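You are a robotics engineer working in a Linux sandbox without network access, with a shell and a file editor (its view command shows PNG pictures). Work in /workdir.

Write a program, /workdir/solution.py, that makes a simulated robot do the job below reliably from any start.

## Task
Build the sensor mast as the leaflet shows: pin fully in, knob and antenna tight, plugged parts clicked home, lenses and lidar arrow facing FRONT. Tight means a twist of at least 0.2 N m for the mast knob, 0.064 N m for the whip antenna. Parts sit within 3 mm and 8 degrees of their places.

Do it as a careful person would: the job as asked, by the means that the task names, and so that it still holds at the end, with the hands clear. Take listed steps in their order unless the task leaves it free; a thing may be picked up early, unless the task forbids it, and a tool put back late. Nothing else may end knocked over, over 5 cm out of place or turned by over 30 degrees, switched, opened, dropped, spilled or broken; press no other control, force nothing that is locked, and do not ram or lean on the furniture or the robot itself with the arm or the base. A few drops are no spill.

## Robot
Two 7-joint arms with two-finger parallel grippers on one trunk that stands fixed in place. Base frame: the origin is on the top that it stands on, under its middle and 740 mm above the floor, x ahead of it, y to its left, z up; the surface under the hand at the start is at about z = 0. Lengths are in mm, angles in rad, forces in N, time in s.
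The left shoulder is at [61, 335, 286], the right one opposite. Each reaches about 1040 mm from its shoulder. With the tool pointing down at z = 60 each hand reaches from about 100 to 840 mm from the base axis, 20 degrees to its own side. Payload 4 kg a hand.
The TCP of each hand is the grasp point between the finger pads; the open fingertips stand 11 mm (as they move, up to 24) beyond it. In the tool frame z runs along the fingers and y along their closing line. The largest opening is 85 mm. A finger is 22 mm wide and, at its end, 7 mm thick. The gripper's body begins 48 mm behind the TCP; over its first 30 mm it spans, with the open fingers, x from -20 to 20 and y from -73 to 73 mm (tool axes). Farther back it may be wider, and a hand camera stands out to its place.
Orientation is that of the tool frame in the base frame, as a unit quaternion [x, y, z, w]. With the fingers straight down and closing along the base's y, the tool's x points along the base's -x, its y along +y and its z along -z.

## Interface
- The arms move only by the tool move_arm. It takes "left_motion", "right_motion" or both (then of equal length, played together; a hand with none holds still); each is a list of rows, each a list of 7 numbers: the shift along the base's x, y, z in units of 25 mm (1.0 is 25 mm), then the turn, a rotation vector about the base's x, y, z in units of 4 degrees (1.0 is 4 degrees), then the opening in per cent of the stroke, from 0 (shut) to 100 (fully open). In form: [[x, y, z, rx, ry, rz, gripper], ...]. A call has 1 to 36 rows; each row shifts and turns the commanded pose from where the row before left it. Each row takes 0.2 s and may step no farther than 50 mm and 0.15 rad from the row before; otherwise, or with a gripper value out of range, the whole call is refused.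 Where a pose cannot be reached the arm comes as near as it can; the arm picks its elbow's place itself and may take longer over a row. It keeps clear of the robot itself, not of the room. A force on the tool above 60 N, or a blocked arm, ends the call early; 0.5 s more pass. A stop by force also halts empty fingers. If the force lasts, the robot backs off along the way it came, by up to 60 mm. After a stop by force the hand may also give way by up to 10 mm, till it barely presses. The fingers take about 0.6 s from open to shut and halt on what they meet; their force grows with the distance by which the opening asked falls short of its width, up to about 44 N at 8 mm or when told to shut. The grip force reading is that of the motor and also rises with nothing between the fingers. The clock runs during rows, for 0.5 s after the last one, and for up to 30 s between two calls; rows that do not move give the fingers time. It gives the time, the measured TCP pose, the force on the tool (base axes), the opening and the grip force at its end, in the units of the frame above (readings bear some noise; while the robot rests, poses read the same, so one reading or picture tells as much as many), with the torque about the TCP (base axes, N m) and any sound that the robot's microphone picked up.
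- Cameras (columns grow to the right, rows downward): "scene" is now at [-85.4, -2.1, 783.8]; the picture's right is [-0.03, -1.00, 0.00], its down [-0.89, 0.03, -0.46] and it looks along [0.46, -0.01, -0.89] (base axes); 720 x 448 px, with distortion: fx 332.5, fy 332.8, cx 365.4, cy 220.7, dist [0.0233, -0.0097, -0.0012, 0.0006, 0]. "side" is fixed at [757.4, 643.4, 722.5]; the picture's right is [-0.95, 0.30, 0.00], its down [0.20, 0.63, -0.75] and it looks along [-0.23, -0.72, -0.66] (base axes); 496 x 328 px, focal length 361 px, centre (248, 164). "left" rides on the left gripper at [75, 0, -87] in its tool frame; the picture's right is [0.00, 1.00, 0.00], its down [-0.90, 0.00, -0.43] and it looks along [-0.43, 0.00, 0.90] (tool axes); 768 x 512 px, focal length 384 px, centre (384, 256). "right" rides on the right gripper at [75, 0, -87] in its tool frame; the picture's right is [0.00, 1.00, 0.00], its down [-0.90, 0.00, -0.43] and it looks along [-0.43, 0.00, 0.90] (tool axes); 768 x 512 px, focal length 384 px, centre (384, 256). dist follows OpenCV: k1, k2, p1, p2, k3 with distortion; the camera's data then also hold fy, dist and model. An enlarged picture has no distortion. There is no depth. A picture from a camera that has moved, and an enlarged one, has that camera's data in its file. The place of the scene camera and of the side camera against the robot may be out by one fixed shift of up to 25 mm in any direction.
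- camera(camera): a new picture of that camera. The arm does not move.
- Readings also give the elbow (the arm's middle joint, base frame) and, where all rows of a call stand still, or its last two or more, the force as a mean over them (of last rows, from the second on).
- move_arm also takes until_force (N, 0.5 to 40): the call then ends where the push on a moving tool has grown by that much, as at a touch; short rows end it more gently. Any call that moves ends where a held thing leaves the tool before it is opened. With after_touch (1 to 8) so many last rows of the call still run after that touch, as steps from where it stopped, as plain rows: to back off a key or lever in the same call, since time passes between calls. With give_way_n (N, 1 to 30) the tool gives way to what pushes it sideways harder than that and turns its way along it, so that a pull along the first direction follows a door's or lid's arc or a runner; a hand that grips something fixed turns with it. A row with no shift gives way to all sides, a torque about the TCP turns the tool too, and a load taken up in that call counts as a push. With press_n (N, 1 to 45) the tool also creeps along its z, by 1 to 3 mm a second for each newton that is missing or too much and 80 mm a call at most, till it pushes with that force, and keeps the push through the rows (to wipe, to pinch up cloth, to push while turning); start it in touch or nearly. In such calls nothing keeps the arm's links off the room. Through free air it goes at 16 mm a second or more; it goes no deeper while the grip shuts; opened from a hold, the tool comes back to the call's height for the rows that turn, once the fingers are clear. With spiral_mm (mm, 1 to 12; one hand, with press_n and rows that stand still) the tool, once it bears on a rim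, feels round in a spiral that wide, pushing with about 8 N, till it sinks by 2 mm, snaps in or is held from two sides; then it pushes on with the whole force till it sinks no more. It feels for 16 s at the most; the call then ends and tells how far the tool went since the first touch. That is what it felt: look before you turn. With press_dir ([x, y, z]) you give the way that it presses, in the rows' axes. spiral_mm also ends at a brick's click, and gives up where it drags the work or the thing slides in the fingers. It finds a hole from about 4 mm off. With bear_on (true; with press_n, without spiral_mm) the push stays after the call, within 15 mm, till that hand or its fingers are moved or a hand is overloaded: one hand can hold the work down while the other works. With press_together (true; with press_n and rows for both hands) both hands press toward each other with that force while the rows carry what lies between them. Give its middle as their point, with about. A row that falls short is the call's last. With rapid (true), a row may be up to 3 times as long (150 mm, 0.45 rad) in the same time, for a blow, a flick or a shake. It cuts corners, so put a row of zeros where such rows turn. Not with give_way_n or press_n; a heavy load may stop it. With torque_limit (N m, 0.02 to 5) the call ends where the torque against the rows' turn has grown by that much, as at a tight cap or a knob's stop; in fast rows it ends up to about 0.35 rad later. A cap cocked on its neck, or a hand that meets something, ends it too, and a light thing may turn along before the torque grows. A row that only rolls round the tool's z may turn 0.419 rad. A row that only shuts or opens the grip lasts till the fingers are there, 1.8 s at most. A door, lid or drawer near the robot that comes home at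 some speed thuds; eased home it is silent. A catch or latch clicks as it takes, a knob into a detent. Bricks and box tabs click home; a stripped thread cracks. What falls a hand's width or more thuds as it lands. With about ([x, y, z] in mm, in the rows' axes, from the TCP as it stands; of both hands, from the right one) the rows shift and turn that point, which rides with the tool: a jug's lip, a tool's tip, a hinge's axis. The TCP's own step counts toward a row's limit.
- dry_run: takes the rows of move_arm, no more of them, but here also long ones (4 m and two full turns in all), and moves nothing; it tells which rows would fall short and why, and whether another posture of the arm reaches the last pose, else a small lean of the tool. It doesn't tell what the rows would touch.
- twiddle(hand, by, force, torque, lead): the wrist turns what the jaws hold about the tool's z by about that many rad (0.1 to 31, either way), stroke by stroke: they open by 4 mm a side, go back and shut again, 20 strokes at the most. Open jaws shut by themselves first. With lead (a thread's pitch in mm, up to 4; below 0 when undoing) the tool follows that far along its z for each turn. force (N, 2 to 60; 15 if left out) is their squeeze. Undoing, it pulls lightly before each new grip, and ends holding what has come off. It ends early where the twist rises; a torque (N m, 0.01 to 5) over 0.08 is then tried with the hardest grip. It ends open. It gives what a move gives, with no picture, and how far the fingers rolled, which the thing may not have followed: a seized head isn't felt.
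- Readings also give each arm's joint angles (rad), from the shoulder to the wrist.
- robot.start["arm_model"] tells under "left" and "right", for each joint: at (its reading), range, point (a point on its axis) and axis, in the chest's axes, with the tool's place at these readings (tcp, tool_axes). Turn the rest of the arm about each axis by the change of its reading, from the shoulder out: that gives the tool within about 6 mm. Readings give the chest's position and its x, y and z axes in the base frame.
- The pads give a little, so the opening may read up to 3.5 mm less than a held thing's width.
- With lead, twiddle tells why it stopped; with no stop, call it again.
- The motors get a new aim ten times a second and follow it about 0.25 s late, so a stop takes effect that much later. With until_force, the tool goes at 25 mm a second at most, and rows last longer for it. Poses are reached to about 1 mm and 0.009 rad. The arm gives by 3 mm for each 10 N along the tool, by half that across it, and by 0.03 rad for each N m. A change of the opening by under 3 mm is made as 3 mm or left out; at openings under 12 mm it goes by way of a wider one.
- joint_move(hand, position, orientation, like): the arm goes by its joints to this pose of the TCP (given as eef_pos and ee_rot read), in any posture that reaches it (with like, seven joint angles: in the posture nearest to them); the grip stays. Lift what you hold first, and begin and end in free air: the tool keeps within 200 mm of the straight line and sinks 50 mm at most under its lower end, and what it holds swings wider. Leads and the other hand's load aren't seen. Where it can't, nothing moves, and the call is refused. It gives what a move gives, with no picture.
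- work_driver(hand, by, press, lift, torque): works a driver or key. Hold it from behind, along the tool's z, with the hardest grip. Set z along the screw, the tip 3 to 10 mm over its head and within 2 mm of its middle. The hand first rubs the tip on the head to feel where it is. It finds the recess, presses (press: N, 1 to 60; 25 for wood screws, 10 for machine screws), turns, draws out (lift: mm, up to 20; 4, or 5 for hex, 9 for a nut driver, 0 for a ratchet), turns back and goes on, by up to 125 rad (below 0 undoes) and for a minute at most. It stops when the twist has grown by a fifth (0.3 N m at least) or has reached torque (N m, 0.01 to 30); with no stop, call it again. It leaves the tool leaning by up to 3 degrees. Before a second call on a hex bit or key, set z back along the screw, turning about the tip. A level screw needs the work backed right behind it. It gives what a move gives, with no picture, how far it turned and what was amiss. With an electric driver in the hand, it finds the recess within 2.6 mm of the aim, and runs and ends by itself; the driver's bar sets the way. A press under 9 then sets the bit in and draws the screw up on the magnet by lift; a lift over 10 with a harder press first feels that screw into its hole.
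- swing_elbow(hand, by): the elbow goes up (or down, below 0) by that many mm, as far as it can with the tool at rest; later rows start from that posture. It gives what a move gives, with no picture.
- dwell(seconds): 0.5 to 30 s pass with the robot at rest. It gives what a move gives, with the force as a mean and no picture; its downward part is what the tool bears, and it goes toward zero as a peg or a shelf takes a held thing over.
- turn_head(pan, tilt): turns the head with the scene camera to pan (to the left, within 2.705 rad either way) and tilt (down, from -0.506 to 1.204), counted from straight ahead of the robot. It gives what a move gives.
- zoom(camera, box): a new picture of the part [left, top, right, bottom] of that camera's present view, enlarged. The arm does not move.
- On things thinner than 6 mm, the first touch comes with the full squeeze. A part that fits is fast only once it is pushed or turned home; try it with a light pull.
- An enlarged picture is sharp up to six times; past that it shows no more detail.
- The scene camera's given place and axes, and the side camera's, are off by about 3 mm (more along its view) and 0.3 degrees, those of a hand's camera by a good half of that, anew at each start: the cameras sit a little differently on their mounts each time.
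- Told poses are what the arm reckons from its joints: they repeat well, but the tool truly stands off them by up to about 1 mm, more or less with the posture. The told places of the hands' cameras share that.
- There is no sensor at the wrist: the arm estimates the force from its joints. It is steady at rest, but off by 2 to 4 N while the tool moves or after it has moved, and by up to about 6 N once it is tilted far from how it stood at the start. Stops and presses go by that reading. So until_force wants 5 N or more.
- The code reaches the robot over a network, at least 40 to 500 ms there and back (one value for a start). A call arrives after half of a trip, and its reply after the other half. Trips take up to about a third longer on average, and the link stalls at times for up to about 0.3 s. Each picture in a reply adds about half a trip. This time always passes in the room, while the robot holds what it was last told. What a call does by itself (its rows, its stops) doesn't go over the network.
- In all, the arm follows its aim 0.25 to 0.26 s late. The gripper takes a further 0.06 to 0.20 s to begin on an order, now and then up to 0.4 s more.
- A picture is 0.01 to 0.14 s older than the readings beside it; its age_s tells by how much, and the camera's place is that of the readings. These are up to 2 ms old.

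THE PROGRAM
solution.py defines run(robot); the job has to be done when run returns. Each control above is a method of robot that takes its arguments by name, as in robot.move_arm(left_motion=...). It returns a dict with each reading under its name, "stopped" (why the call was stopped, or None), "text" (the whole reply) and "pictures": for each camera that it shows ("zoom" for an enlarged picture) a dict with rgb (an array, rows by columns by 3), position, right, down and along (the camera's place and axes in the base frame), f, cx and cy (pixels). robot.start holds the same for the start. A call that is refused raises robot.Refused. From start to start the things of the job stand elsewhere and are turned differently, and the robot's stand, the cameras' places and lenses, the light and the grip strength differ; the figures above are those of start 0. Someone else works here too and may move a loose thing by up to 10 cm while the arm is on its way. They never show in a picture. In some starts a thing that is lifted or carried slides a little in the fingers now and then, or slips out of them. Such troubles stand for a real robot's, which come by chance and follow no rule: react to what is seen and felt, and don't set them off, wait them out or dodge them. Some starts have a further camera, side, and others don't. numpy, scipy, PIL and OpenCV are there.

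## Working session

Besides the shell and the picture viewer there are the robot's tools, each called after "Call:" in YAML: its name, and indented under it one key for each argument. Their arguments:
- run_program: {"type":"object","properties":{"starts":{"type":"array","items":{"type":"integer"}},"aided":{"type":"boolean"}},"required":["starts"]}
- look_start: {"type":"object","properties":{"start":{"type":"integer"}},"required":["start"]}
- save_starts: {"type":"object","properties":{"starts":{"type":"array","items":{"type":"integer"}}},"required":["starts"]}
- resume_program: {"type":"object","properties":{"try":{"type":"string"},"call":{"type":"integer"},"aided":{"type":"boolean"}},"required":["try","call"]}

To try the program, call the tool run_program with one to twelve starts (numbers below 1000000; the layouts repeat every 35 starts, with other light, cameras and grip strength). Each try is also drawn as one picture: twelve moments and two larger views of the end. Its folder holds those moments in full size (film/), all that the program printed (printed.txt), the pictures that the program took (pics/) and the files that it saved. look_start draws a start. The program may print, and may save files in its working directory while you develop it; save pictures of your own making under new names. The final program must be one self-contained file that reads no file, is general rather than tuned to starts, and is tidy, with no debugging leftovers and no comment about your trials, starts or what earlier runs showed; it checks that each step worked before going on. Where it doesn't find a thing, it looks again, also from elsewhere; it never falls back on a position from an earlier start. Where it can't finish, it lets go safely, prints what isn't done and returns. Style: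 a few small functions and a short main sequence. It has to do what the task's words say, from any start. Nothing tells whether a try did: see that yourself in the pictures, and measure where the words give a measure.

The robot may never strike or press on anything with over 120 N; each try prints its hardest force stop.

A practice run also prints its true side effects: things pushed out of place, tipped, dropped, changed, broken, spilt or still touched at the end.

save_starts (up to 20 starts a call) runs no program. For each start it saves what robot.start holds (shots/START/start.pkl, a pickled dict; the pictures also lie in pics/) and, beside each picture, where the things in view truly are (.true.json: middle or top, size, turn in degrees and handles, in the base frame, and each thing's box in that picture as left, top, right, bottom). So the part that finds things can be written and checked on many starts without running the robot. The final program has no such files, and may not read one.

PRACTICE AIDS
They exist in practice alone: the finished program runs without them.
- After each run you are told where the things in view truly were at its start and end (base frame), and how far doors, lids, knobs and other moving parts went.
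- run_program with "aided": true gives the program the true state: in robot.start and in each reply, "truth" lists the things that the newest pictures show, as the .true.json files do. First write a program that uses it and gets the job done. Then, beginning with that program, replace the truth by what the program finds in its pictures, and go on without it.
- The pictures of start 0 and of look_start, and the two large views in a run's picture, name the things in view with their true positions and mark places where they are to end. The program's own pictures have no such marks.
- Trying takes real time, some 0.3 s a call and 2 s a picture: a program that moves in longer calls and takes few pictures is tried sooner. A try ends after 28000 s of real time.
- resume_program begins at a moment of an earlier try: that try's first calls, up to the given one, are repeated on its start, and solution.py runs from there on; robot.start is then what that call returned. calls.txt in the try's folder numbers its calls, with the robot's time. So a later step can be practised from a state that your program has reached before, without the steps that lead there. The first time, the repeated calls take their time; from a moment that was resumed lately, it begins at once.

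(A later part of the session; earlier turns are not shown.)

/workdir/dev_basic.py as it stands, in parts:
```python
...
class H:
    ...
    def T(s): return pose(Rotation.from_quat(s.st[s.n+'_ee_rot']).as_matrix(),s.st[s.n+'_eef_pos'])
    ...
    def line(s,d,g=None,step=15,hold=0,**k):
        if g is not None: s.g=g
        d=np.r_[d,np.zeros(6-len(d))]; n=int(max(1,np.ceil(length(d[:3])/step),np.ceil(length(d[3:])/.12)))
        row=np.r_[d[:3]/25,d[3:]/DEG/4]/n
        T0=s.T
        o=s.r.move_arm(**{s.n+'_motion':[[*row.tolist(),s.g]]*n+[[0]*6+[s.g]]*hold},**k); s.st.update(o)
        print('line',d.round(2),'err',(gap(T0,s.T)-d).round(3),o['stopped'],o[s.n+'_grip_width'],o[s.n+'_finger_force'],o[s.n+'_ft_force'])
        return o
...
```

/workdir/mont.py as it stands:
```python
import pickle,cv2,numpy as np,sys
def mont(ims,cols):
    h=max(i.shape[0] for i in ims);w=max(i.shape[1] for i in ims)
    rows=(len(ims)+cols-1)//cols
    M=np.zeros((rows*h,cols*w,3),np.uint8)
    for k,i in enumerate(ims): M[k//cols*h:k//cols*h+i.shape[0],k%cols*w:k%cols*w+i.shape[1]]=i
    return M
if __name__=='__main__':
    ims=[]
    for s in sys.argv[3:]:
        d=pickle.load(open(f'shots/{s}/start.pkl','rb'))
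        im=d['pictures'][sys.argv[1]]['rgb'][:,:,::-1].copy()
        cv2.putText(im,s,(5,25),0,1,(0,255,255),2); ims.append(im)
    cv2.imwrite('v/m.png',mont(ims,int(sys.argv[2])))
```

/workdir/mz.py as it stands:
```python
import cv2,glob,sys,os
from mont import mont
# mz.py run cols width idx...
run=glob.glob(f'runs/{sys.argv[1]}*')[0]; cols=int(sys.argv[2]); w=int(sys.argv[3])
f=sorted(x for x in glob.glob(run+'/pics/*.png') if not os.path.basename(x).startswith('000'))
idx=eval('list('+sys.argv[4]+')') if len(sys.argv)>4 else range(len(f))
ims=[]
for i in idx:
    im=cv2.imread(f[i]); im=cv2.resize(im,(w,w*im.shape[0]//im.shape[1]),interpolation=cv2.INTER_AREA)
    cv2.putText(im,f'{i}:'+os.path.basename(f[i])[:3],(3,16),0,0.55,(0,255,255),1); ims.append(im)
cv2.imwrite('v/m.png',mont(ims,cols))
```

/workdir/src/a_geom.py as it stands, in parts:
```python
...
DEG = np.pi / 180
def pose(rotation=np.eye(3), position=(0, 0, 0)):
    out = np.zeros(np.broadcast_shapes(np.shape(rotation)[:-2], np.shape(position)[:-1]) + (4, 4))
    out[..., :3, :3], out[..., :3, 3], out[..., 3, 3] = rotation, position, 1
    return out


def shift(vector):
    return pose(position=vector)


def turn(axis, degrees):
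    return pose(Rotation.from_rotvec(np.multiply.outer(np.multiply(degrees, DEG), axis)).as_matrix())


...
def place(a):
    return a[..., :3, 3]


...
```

```bash
cd /workdir; grep -n -B2 -A2 REFUS runs/005*/printed.txt | tr -s ' ' | cut -c1-170;  python3 mz.py 005 3 512 'range(0,12)'; cp v/m.png v/m1.png;  python3 mz.py 005 3 512 'range(12,24)'
```

```text
51-go right dq [-0.01 0. -0.02 0. 0.01 -0.01 -0. ] err [ 0.2 -0.2 -0.5 0.001 -0.003 -0. ] fk [-0.3 0.4 0.5] None dt 3.7 4.2 [1.5, 1.0, -3.6]
52-go right dq [ 0.01 -0. 0.02 -0.01 -0. 0.01 0. ] err [ 0.6 -0.6 -0.2 -0.002 -0.001 0.001] fk [-0.4 0.4 0.6] None dt 2.3 2.3 [1.5, 1.0, -3.6]
53:REFUSED it found no way there; nothing moved
54-line [ 0. 0. -109.5 0. 0. 0. ] err [-0.5 0.7 -0.7 -0.003 -0. -0. ] None 24.7 37.7 [0.7, 1.8, -0.8]
55-line [0. 0. 0. 0. 0. 0.] err [ 0. -0.2 0.9 0. -0.001 0.001] None 51.1 0.0 [1.1, 2.4, -0.5]
--
65-go right dq [-0. 0. -0. -0. -0. 0. 0.] err [ 0.5 -0.3 -0.5 0.003 0.002 0.005] fk [-0. -0.2 0.2] None dt 3.8 3.7 [0.6, 1.8, -1.7]
66-go right dq [ 0.01 -0. 0.02 0. -0.01 0.01 0. ] err [ 0. -0.4 0.4 0.001 0.004 -0.001] fk [ 0.1 -0.5 0.2] None dt 2.3 2.3 [0.8, 1.8, -3.3]
67:REFUSED it found no way there; nothing moved
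68-line [ 0. 0. -109.5 0. 0. 0. ] err [ 0. 0.4 -0.4 -0. -0.003 0. ] None 29.3 38.0 [0.4, 0.0, -0.6]
69-line [0. 0. 0. 0. 0. 0.] err [-0.1 0. -0.2 -0.003 0. 0. ] None 51.1 0.2 [0.2, 0.0, -1.0]
```

View /workdir/v/m1.png

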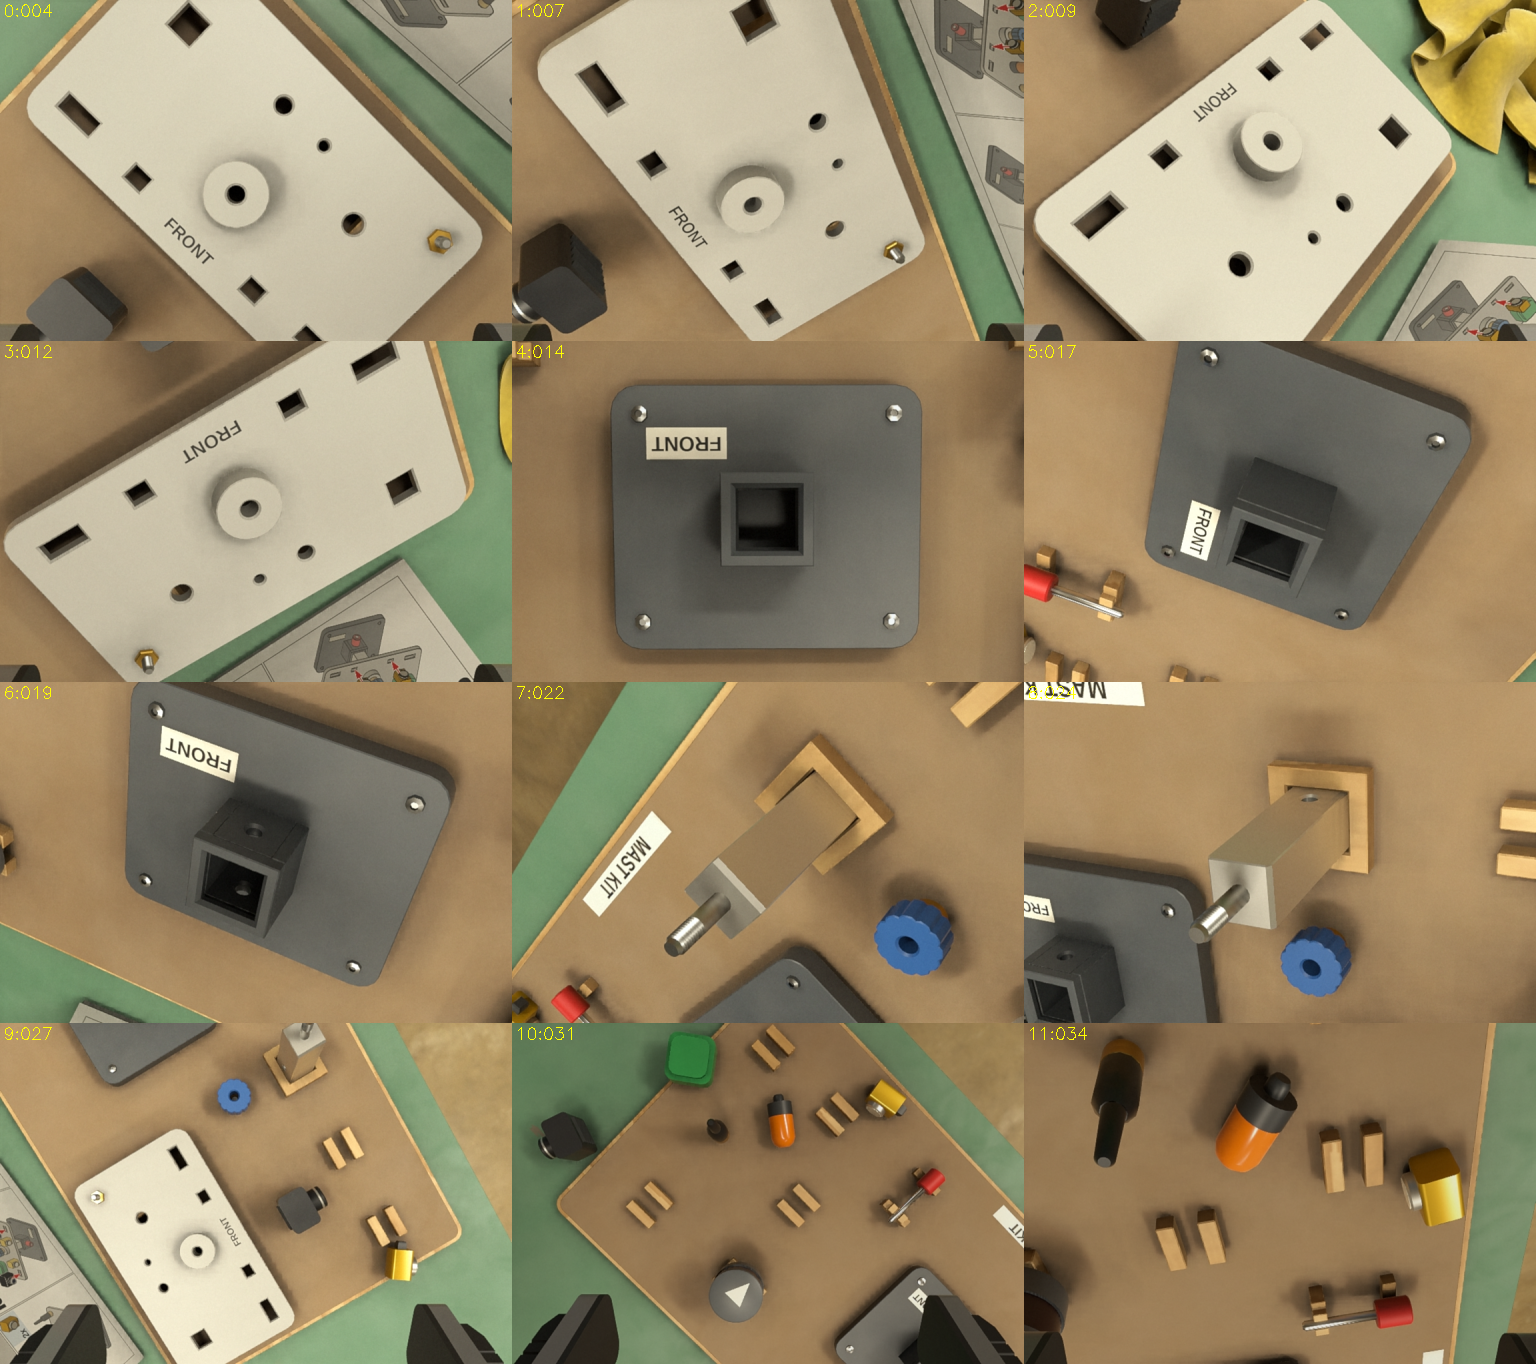

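View /workdir/v/m.png

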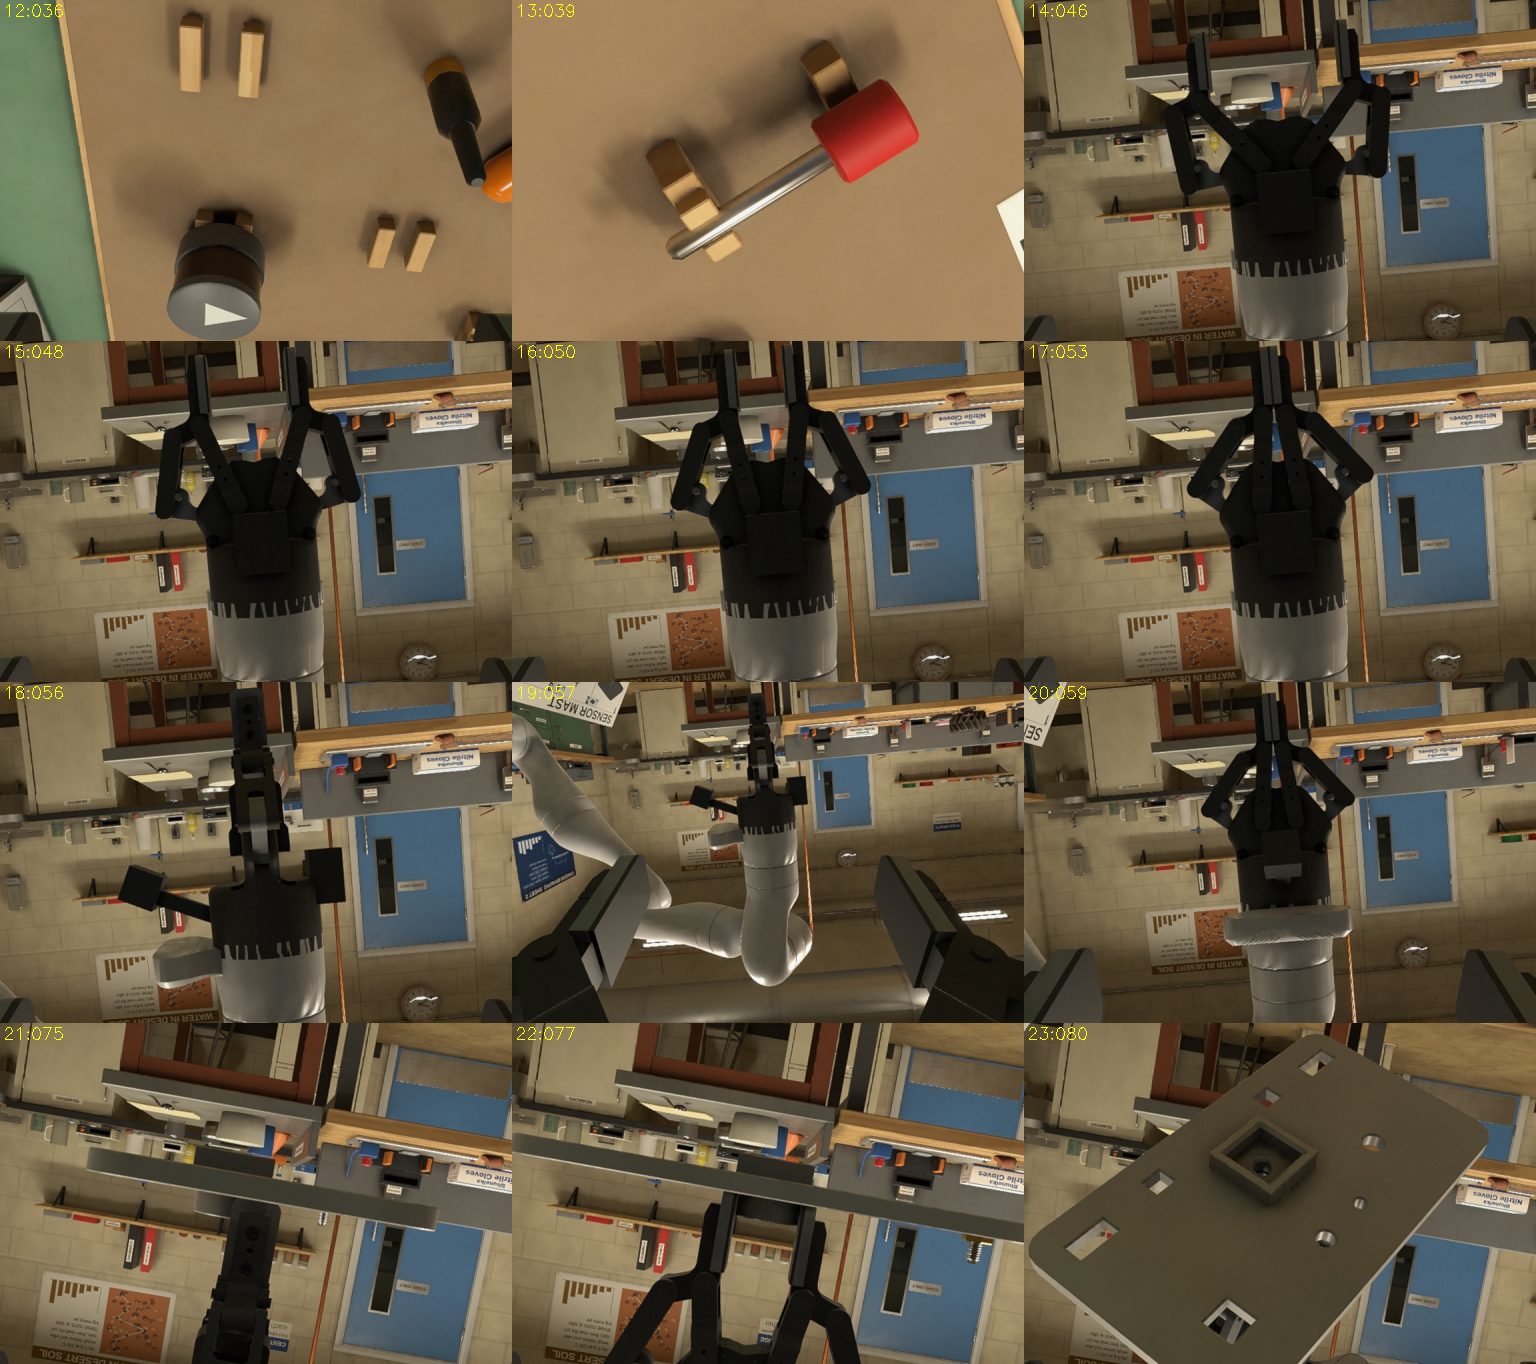

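```bash
cd /workdir; python3 mz.py 005 4 384 'range(24,45)'
```

```text
(no output)
```

View /workdir/v/m.png

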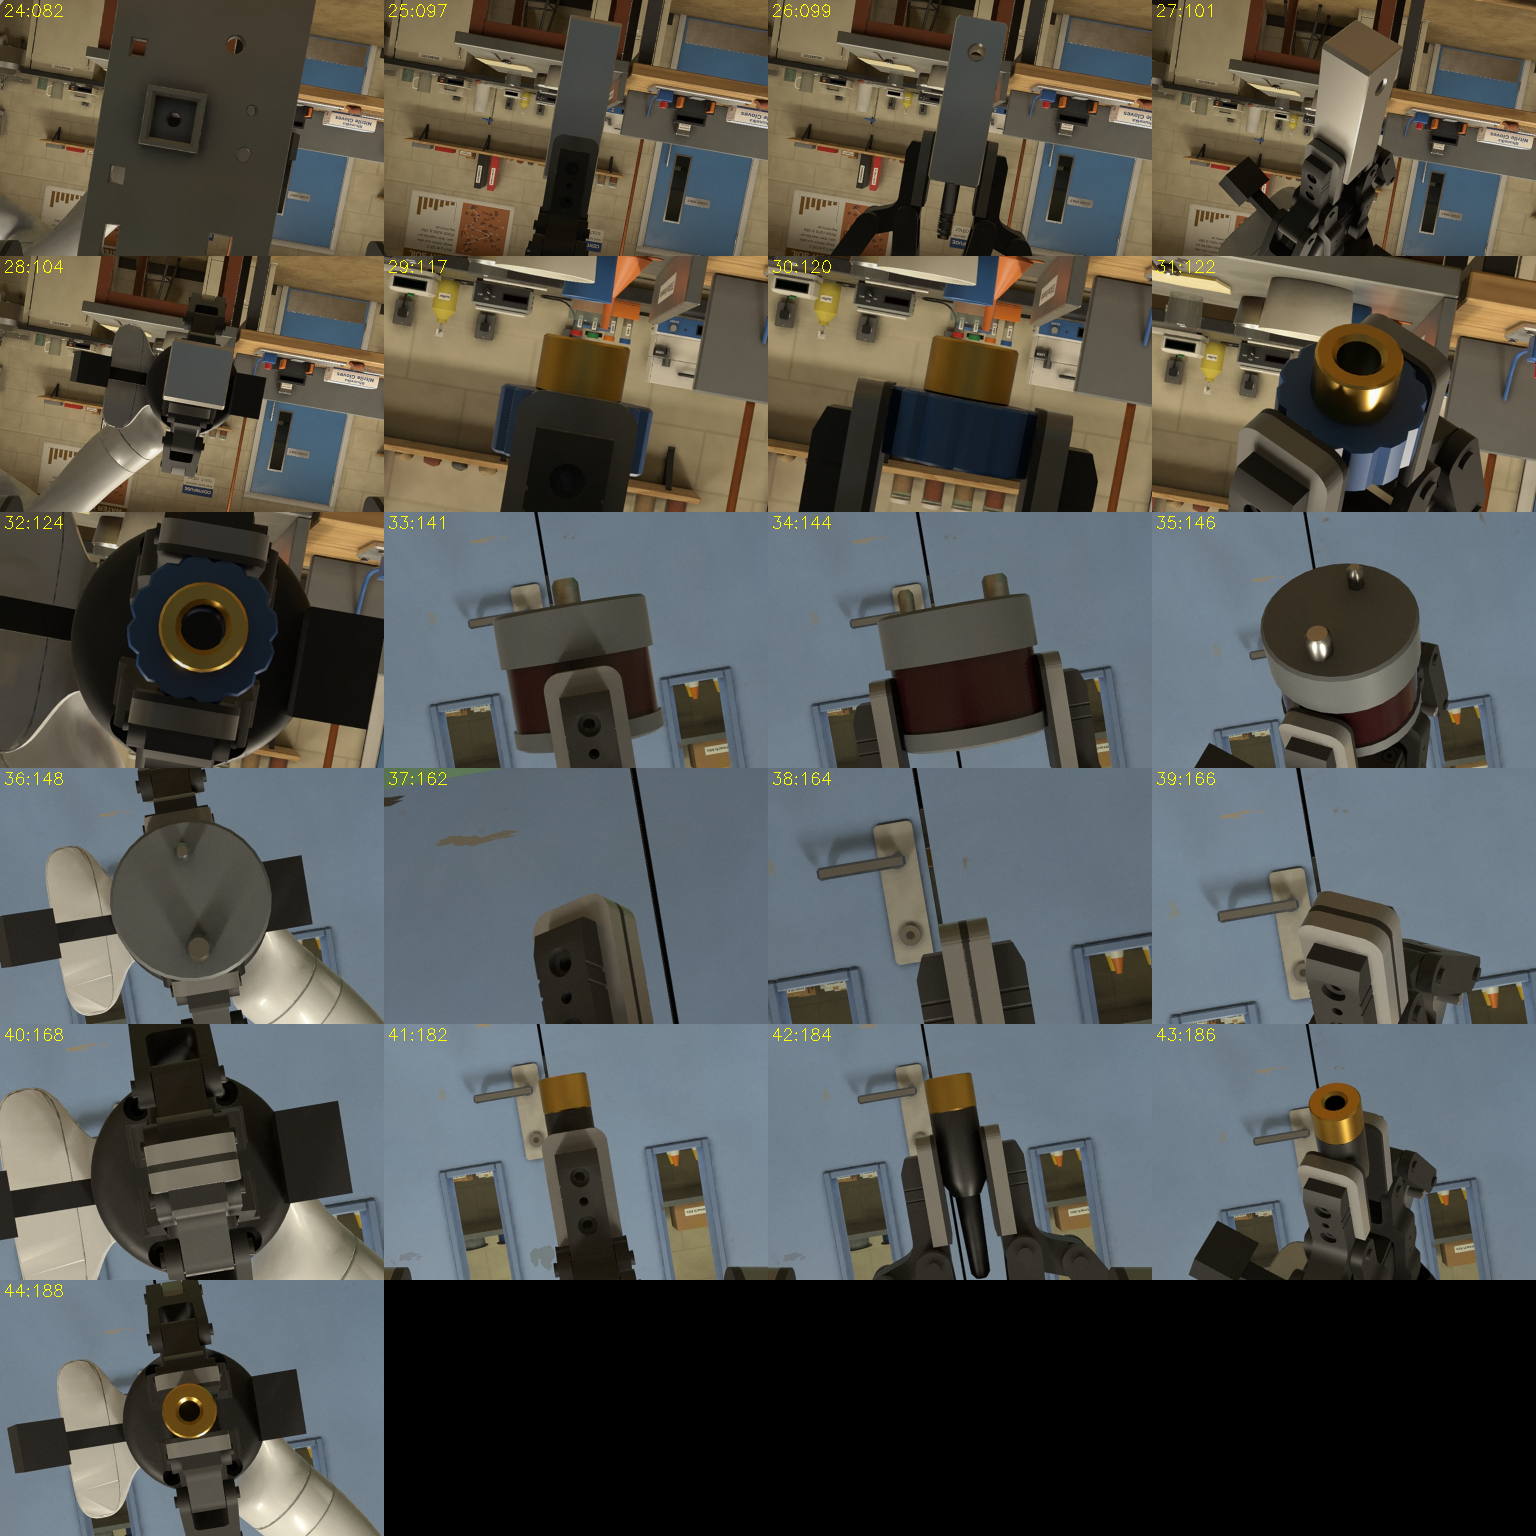

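```bash
cd /workdir; cat > t.py <<'E'
exec(open('src/a_geom.py').read())
import pickle
np.set_printoptions(precision=2,suppress=True,linewidth=200)
V=pickle.load(open('runs/005_start20/views.pkl','rb'))
for h in('left','right'):
    A=[];b=[];rel=[]
    for tag,hh,st,c in V:
        if hh!=h: continue
        C=np.c_[c['right'],c['down'],c['along']]; R=Rotation.from_quat(st[h+'_ee_rot']).as_matrix()
        rel.append(Rotation.from_matrix(R.T@C).as_rotvec()/DEG)
        A.append(np.c_[C,np.eye(3)]); b.append(c['position']-st[h+'_eef_pos'])
    A=np.vstack(A);b=np.hstack(b);x=np.linalg.lstsq(A,b,rcond=None)[0]
    M=Rotation.from_rotvec(np.mean(rel,0)*DEG).as_matrix()
    print(h,M@x[:3],x[3:],(A@x-b).std(),np.std(rel,0),M.round(4).tolist())
E
python3 t.py
```

```text
left [ 75.1    0.01 -87.14] [ 0.92  0.14 -0.25] 0.17085562496569917 [0.06 0.05 0.03] [[0.0005, -0.9025, -0.4306], [1.0, 0.0009, -0.0008], [0.0011, -0.4306, 0.9025]]
right [ 75.03  -0.11 -87.47] [ 0.64 -0.02  0.13] 0.14764913005938168 [0.04 0.08 0.05] [[-0.001, -0.9028, -0.43], [1.0, -0.0012, 0.0001], [-0.0006, -0.43, 0.9028]]
```

```bash
cd /workdir
cat > rect.py <<'E'
exec(open('src/a_geom.py').read())
import pickle,json,glob
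from mont import mont
V=pickle.load(open('runs/005_start20/views.pkl','rb'))
def tool(i,h): st=V[i][2]; return pose(Rotation.from_quat(st[h+'_ee_rot']).as_matrix(),st[h+'_eef_pos'])
def rect(c,T,x0,x1,y0,y1,k,grid=10,raw=False):
    xs=np.arange(x0,x1,1/k);ys=np.arange(y1,y0,-1/k)
    G=np.stack([*np.meshgrid(xs,ys),np.zeros((len(ys),len(xs)))],-1)
    d=G@T[:3,:3].T+place(T)-np.array(c['position']); z=d@c['along']
    im=cv2.remap(c['rgb'][:,:,::-1],(c['cx']-.5+c['f']*(d@c['right'])/z).astype('f'),(c['cy']-.5+c['f']*(d@c['down'])/z).astype('f'),cv2.INTER_LINEAR)
    if raw: return im
    im=(255*(im/255.)**.6).astype('u1'); o=im.copy()
    for x in range(int(np.ceil(x0/grid))*grid,x1,grid): cv2.line(o,(int((x-x0)*k),0),(int((x-x0)*k),9999),(255,255,0),1)
    for y in range(int(np.ceil(y0/grid))*grid,y1,grid): cv2.line(o,(0,int((y1-y)*k)),(9999,int((y1-y)*k)),(255,255,0),1)
    im=cv2.addWeighted(im,.7,o,.3,0)
    for x in range(int(np.ceil(x0/grid))*grid,x1,grid): cv2.putText(im,str(x),(int((x-x0)*k)+1,10),0,.35,(0,255,255),1)
    for y in range(int(np.ceil(y0/grid))*grid,y1,grid): cv2.putText(im,str(y),(0,int((y1-y)*k)-1),0,.35,(0,255,255),1)
    return im
YZ=pose(np.array([[0,0,1],[1,0,0],[0,1,0.]])); XZ=turn(X,90)
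K=shift([545,-150,0])@turn(Z,90)
if __name__=='__main__':
    ims=[rect(V[i][3],tool(i,'right')@YZ,-80,80,-110,35,3.2) for i in(14,15,16,17)]+[rect(V[18][3],tool(18,'right')@XZ,-70,115,-160,30,2.45),rect(V[19][3],tool(19,'right')@XZ,-100,400,-400,40,1.02,50)]
    cv2.imwrite('v/m.png',mont(ims,3))
    a=np.hstack([rect(V[9][3],K@shift([0,0,20]),-380,-60,-180,180,2.2,20),rect(V[10][3],K@shift([0,0,20]),60,380,-180,180,2.2,20)])
    cv2.imwrite('v/m1.png',a)
E
python3 rect.py
```

```text
(no output)
```

View /workdir/v/m.png

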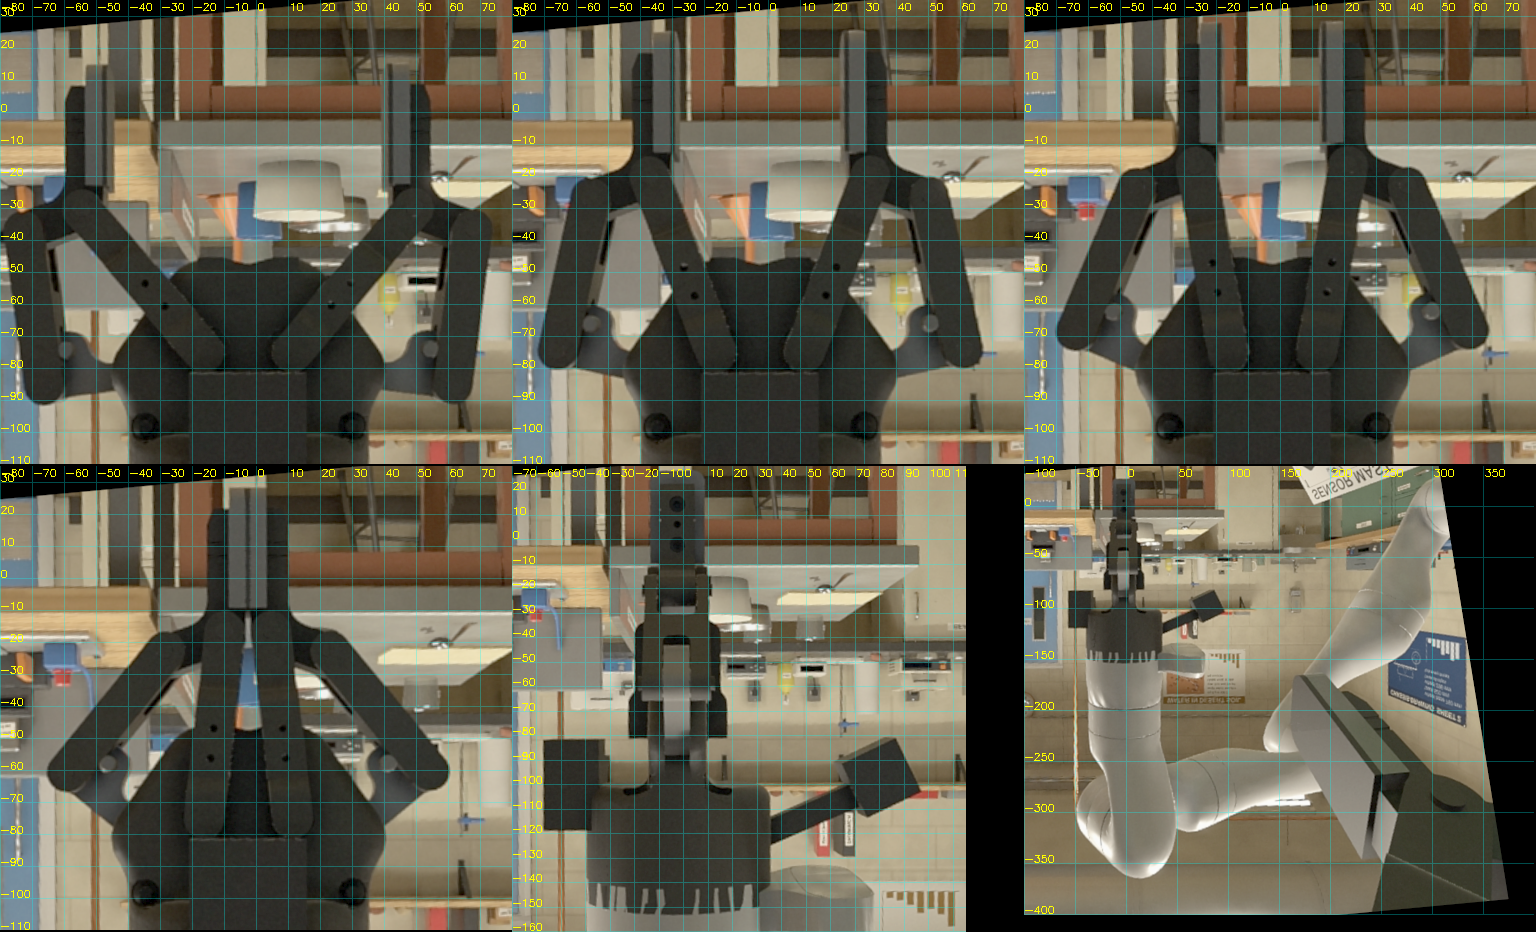

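View /workdir/v/m1.png

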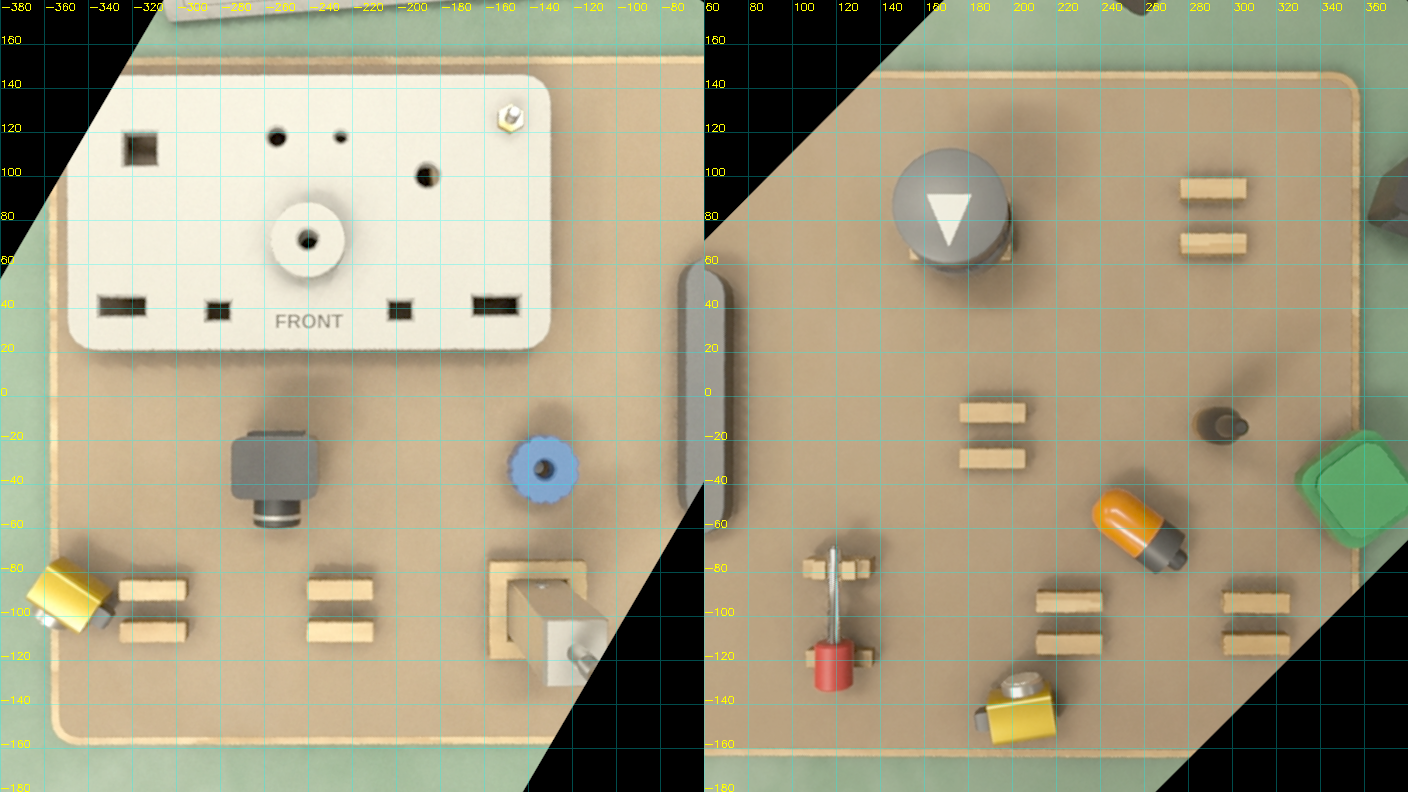

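```bash
cd /workdir; sed -n '94,95p' runs/005*/printed.txt | tr -s ' ' | cut -c100-300
python3 - <<'E'
s=open('src/b_shape.py').read()
s=s.replace("""    if half_y is None:
        half_y = radius = half_x
    steps = np.linspace(0, 90, 7 if radius > 5 else 5 if radius else 1)""","""    steps = np.linspace(0, 90, 7 if half_y is None else 5 if radius else 1)
    if half_y is None:
        half_y = radius = half_x""")
open('src/b_shape.py','w').write(s)
E
export OMP_NUM_THREADS=1 OPENBLAS_NUM_THREADS=1; (python3 dims.py mast foot & python3 dims.py deck; wait) 2>&1 | tr -d "'"
python3 -c "
import cv2,numpy as np
a=cv2.imread('v/d_camera.png'); 
cv2.imwrite('v/m.png',np.vstack([a[:384*3],cv2.imread('v/d_mast.png'),cv2.imread('v/d_deck.png')]))"
```

```text
[0.3 0.7 0.4] stopped (left hand): the held thing left the tool; the commanded pose is now the measured one dt 1.5 1.8 [1.3, -1.4, 2.6]
None dt 4.6 3.6 [2.0, -1.4, 0.2]
Traceback (most recent call last):
  File "/workdir/dims.py", line 80, in <module>
    P[k]=round(float(max((P[k]+d for d in steps if abs(P[k]+d)>.25 and (P[k]+d)*P[k]>0),key=lambda x:score(f(**{**P,k:x}),reach))),2)
                     ~~~^^^^^^^^^^^^^^^^^^^^^^^^^^^^^^^^^^^^^^^^^^^^^^^^^^^^^^^^^^^^^^^^^^^^^^^^^^^^^^^^^^^^^^^^^^^^^^^^^^^^^^^^^
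  File "/workdir/dims.py", line 80, in <lambda>
    P[k]=round(float(max((P[k]+d for d in steps if abs(P[k]+d)>.25 and (P[k]+d)*P[k]>0),key=lambda x:score(f(**{**P,k:x}),reach))),2)
                                                                                                           ~^^^^^^^^^^^^^
  File "/workdir/dims.py", line 37, in mast
    def mast(a=12.5,h=82,sr=4,hz=18,hr=3.3,hc=1,top=110): return Shape([prism(steel,0,h,a,a),solid(steel,(h,sr),(top-1.5,sr),(top,3))],[mouth(fr(-a,hz),hc,hr),mouth(turn(Z,180)@fr(-a,hz),hc,hr)],3)
                                                                                                                                            ~~~~~^^^^^^^^^^^^^^^^^
  File "<string>", line 26, in mouth
TypeError: cant multiply sequence by non-int of type numpy.bool
Traceback (most recent call last):
  File "/workdir/dims.py", line 80, in <module>
    P[k]=round(float(max((P[k]+d for d in steps if abs(P[k]+d)>.25 and (P[k]+d)*P[k]>0),key=lambda x:score(f(**{**P,k:x}),reach))),2)
                     ~~~^^^^^^^^^^^^^^^^^^^^^^^^^^^^^^^^^^^^^^^^^^^^^^^^^^^^^^^^^^^^^^^^^^^^^^^^^^^^^^^^^^^^^^^^^^^^^^^^^^^^^^^^^
  File "/workdir/dims.py", line 80, in <lambda>
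    P[k]=round(float(max((P[k]+d for d in steps if abs(P[k]+d)>.25 and (P[k]+d)*P[k]>0),key=lambda x:score(f(**{**P,k:x}),reach))),2)
                                                                                                           ~^^^^^^^^^^^^^
  File "/workdir/dims.py", line 42, in deck
    [mouth(at(k*cx,cyy),c,ca,cb) for k in(1,-1)]+[mouth(at(k*lx,ly),c,la,lb) for k in(1,-1)]+[mouth(at(rx,ry),c,ra,ra),mouth(at(bx,by),c,br),mouth(at(-14,dy),c,d1),mouth(at(14,dy),c,d2),mouth(at(0,0,hh),0,hole)],4)
     ~~~~~^^^^^^^^^^^^^^^^^^^^^^
  File "<string>", line 26, in mouth
TypeError: cant multiply sequence by non-int of type numpy.bool[ WARN:0@0.085] global loadsave.cpp:275 findDecoder imread_('v/d_mast.png'): can't open/read file: check file path/integrity
[ WARN:0@0.085] global loadsave.cpp:275 findDecoder imread_('v/d_deck.png'): can't open/read file: check file path/integrity
Traceback (most recent call last):
  File "<string>", line 4, in <module>
    cv2.imwrite('v/m.png',np.vstack([a[:384*3],cv2.imread('v/d_mast.png'),cv2.imread('v/d_deck.png')]))
                          ~~~~~~~~~^^^^^^^^^^^^^^^^^^^^^^^^^^^^^^^^^^^^^^^^^^^^^^^^^^^^^^^^^^^^^^^^^^^
ValueError: all the input arrays must have same number of dimensions, but the array at index 0 has 3 dimension(s) and the array at index 1 has 2 dimension(s)
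```

View /workdir/v/m.png

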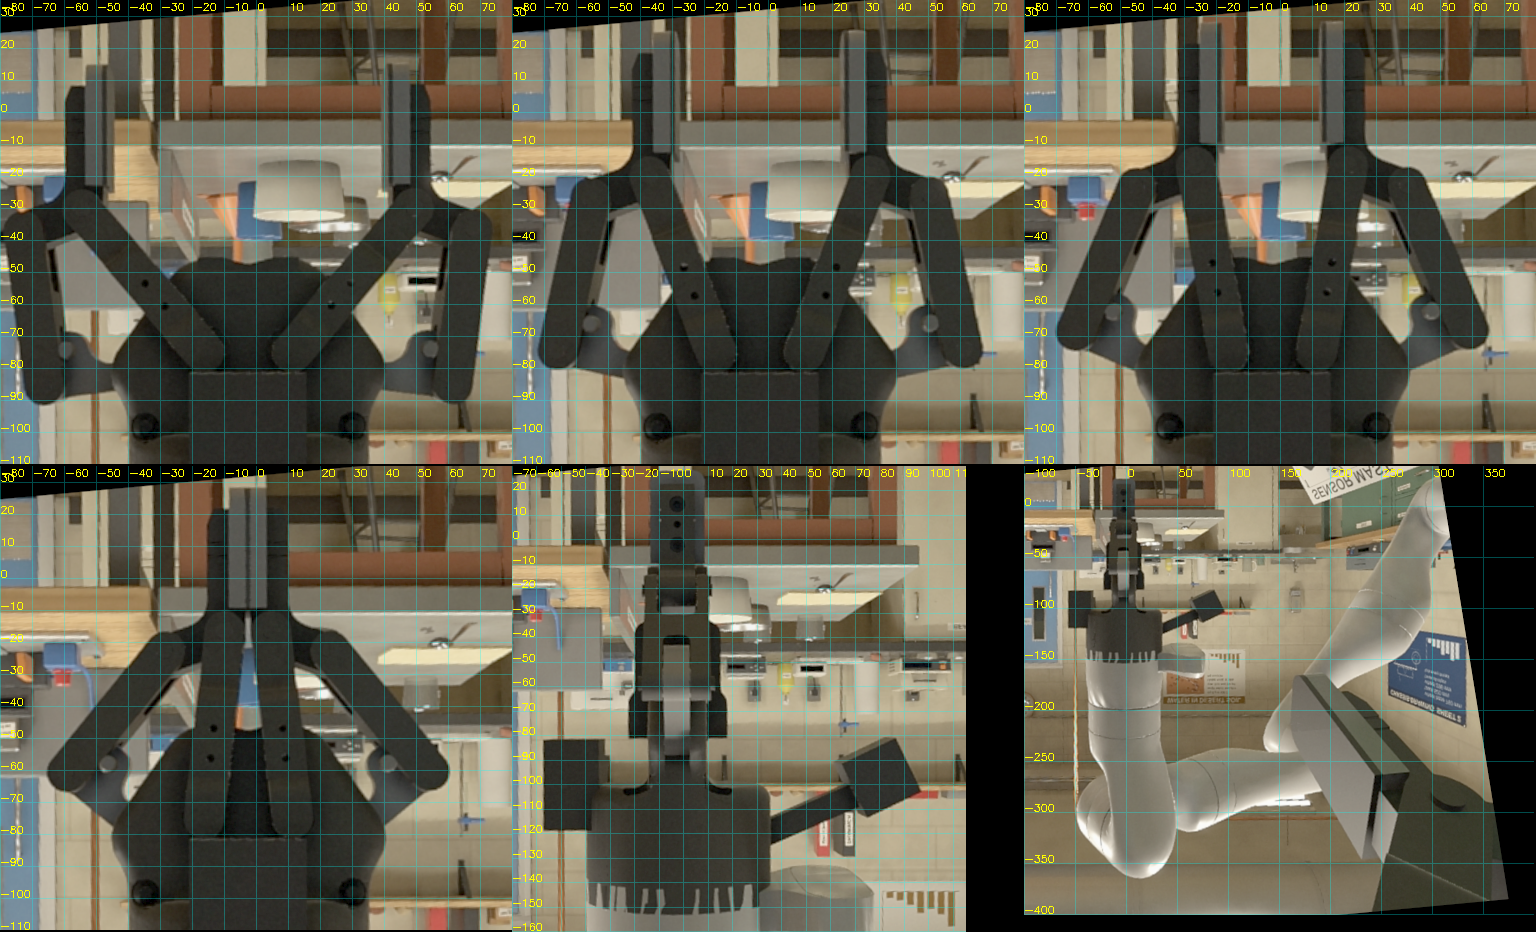

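```bash
cd /workdir
sed -i 's/rims = \[(outer, slope \* 0 + Z)\] + \[(inner, slope)\] \* (chamfer > 0)/rims = [(outer, slope * 0 + Z), (inner, slope)][:2 if chamfer else 1]/' src/b_shape.py
export OMP_NUM_THREADS=1 OPENBLAS_NUM_THREADS=1; (python3 dims.py mast foot & python3 dims.py deck; wait) 2>&1 | tr -d "'"
rm v/m.png; python3 -c "
import cv2,numpy as np
a=cv2.imread('v/d_camera.png'); 
cv2.imwrite('v/m.png',np.vstack([a[:384],a[768:384*3],cv2.imread('v/d_mast.png'),cv2.imread('v/d_deck.png')]))"
```

```text
mast {a: 12.5, h: 82.1, sr: 3.9, hz: 16.1, hr: 3.3, hc: 1.0, top: 109.9} [0.68 0.62 0.53 0.59 0.56]
foot {a: 70.0, b: 59.8, r: 11.6, h: 21.5, s: 18.6, top: 58.1, m: 12.6, c: 2.0, hz: 37.9, hr: 3.6, hc: 1.5, lx: 36.4, ly: -34.0, la: 18.2, lb: 7.2} [0.87 0.69 0.63 0.88 0.73 0.6 ]
deck {a: 106.0, b: 60.0, cy: 12.0, r: 12.0, t: 7.9, hr: 16.1, hh: 10.0, s: 15.3, sd: 16.0, cx: 81.9, cyy: -29.0, ca: 10.2, cb: 4.1, lx: 40.0, ly: -31.0, la: 5.1, lb: 4.0, rx: -73.9, ry: 39.8, ra: 7.0, bx: 51.9, by: 27.8, br: 5.1, dy: 44.8, d1: 4.0, d2: 2.5, ax: 88.1, ay: 52.2, nh: 2.6, nr: 6.0, sh: 12.8, sr: 3.0, c: 0.3, hole: 5.2} [0.79 0.73 0.77 0.8  0.57 0.6  0.27]
```

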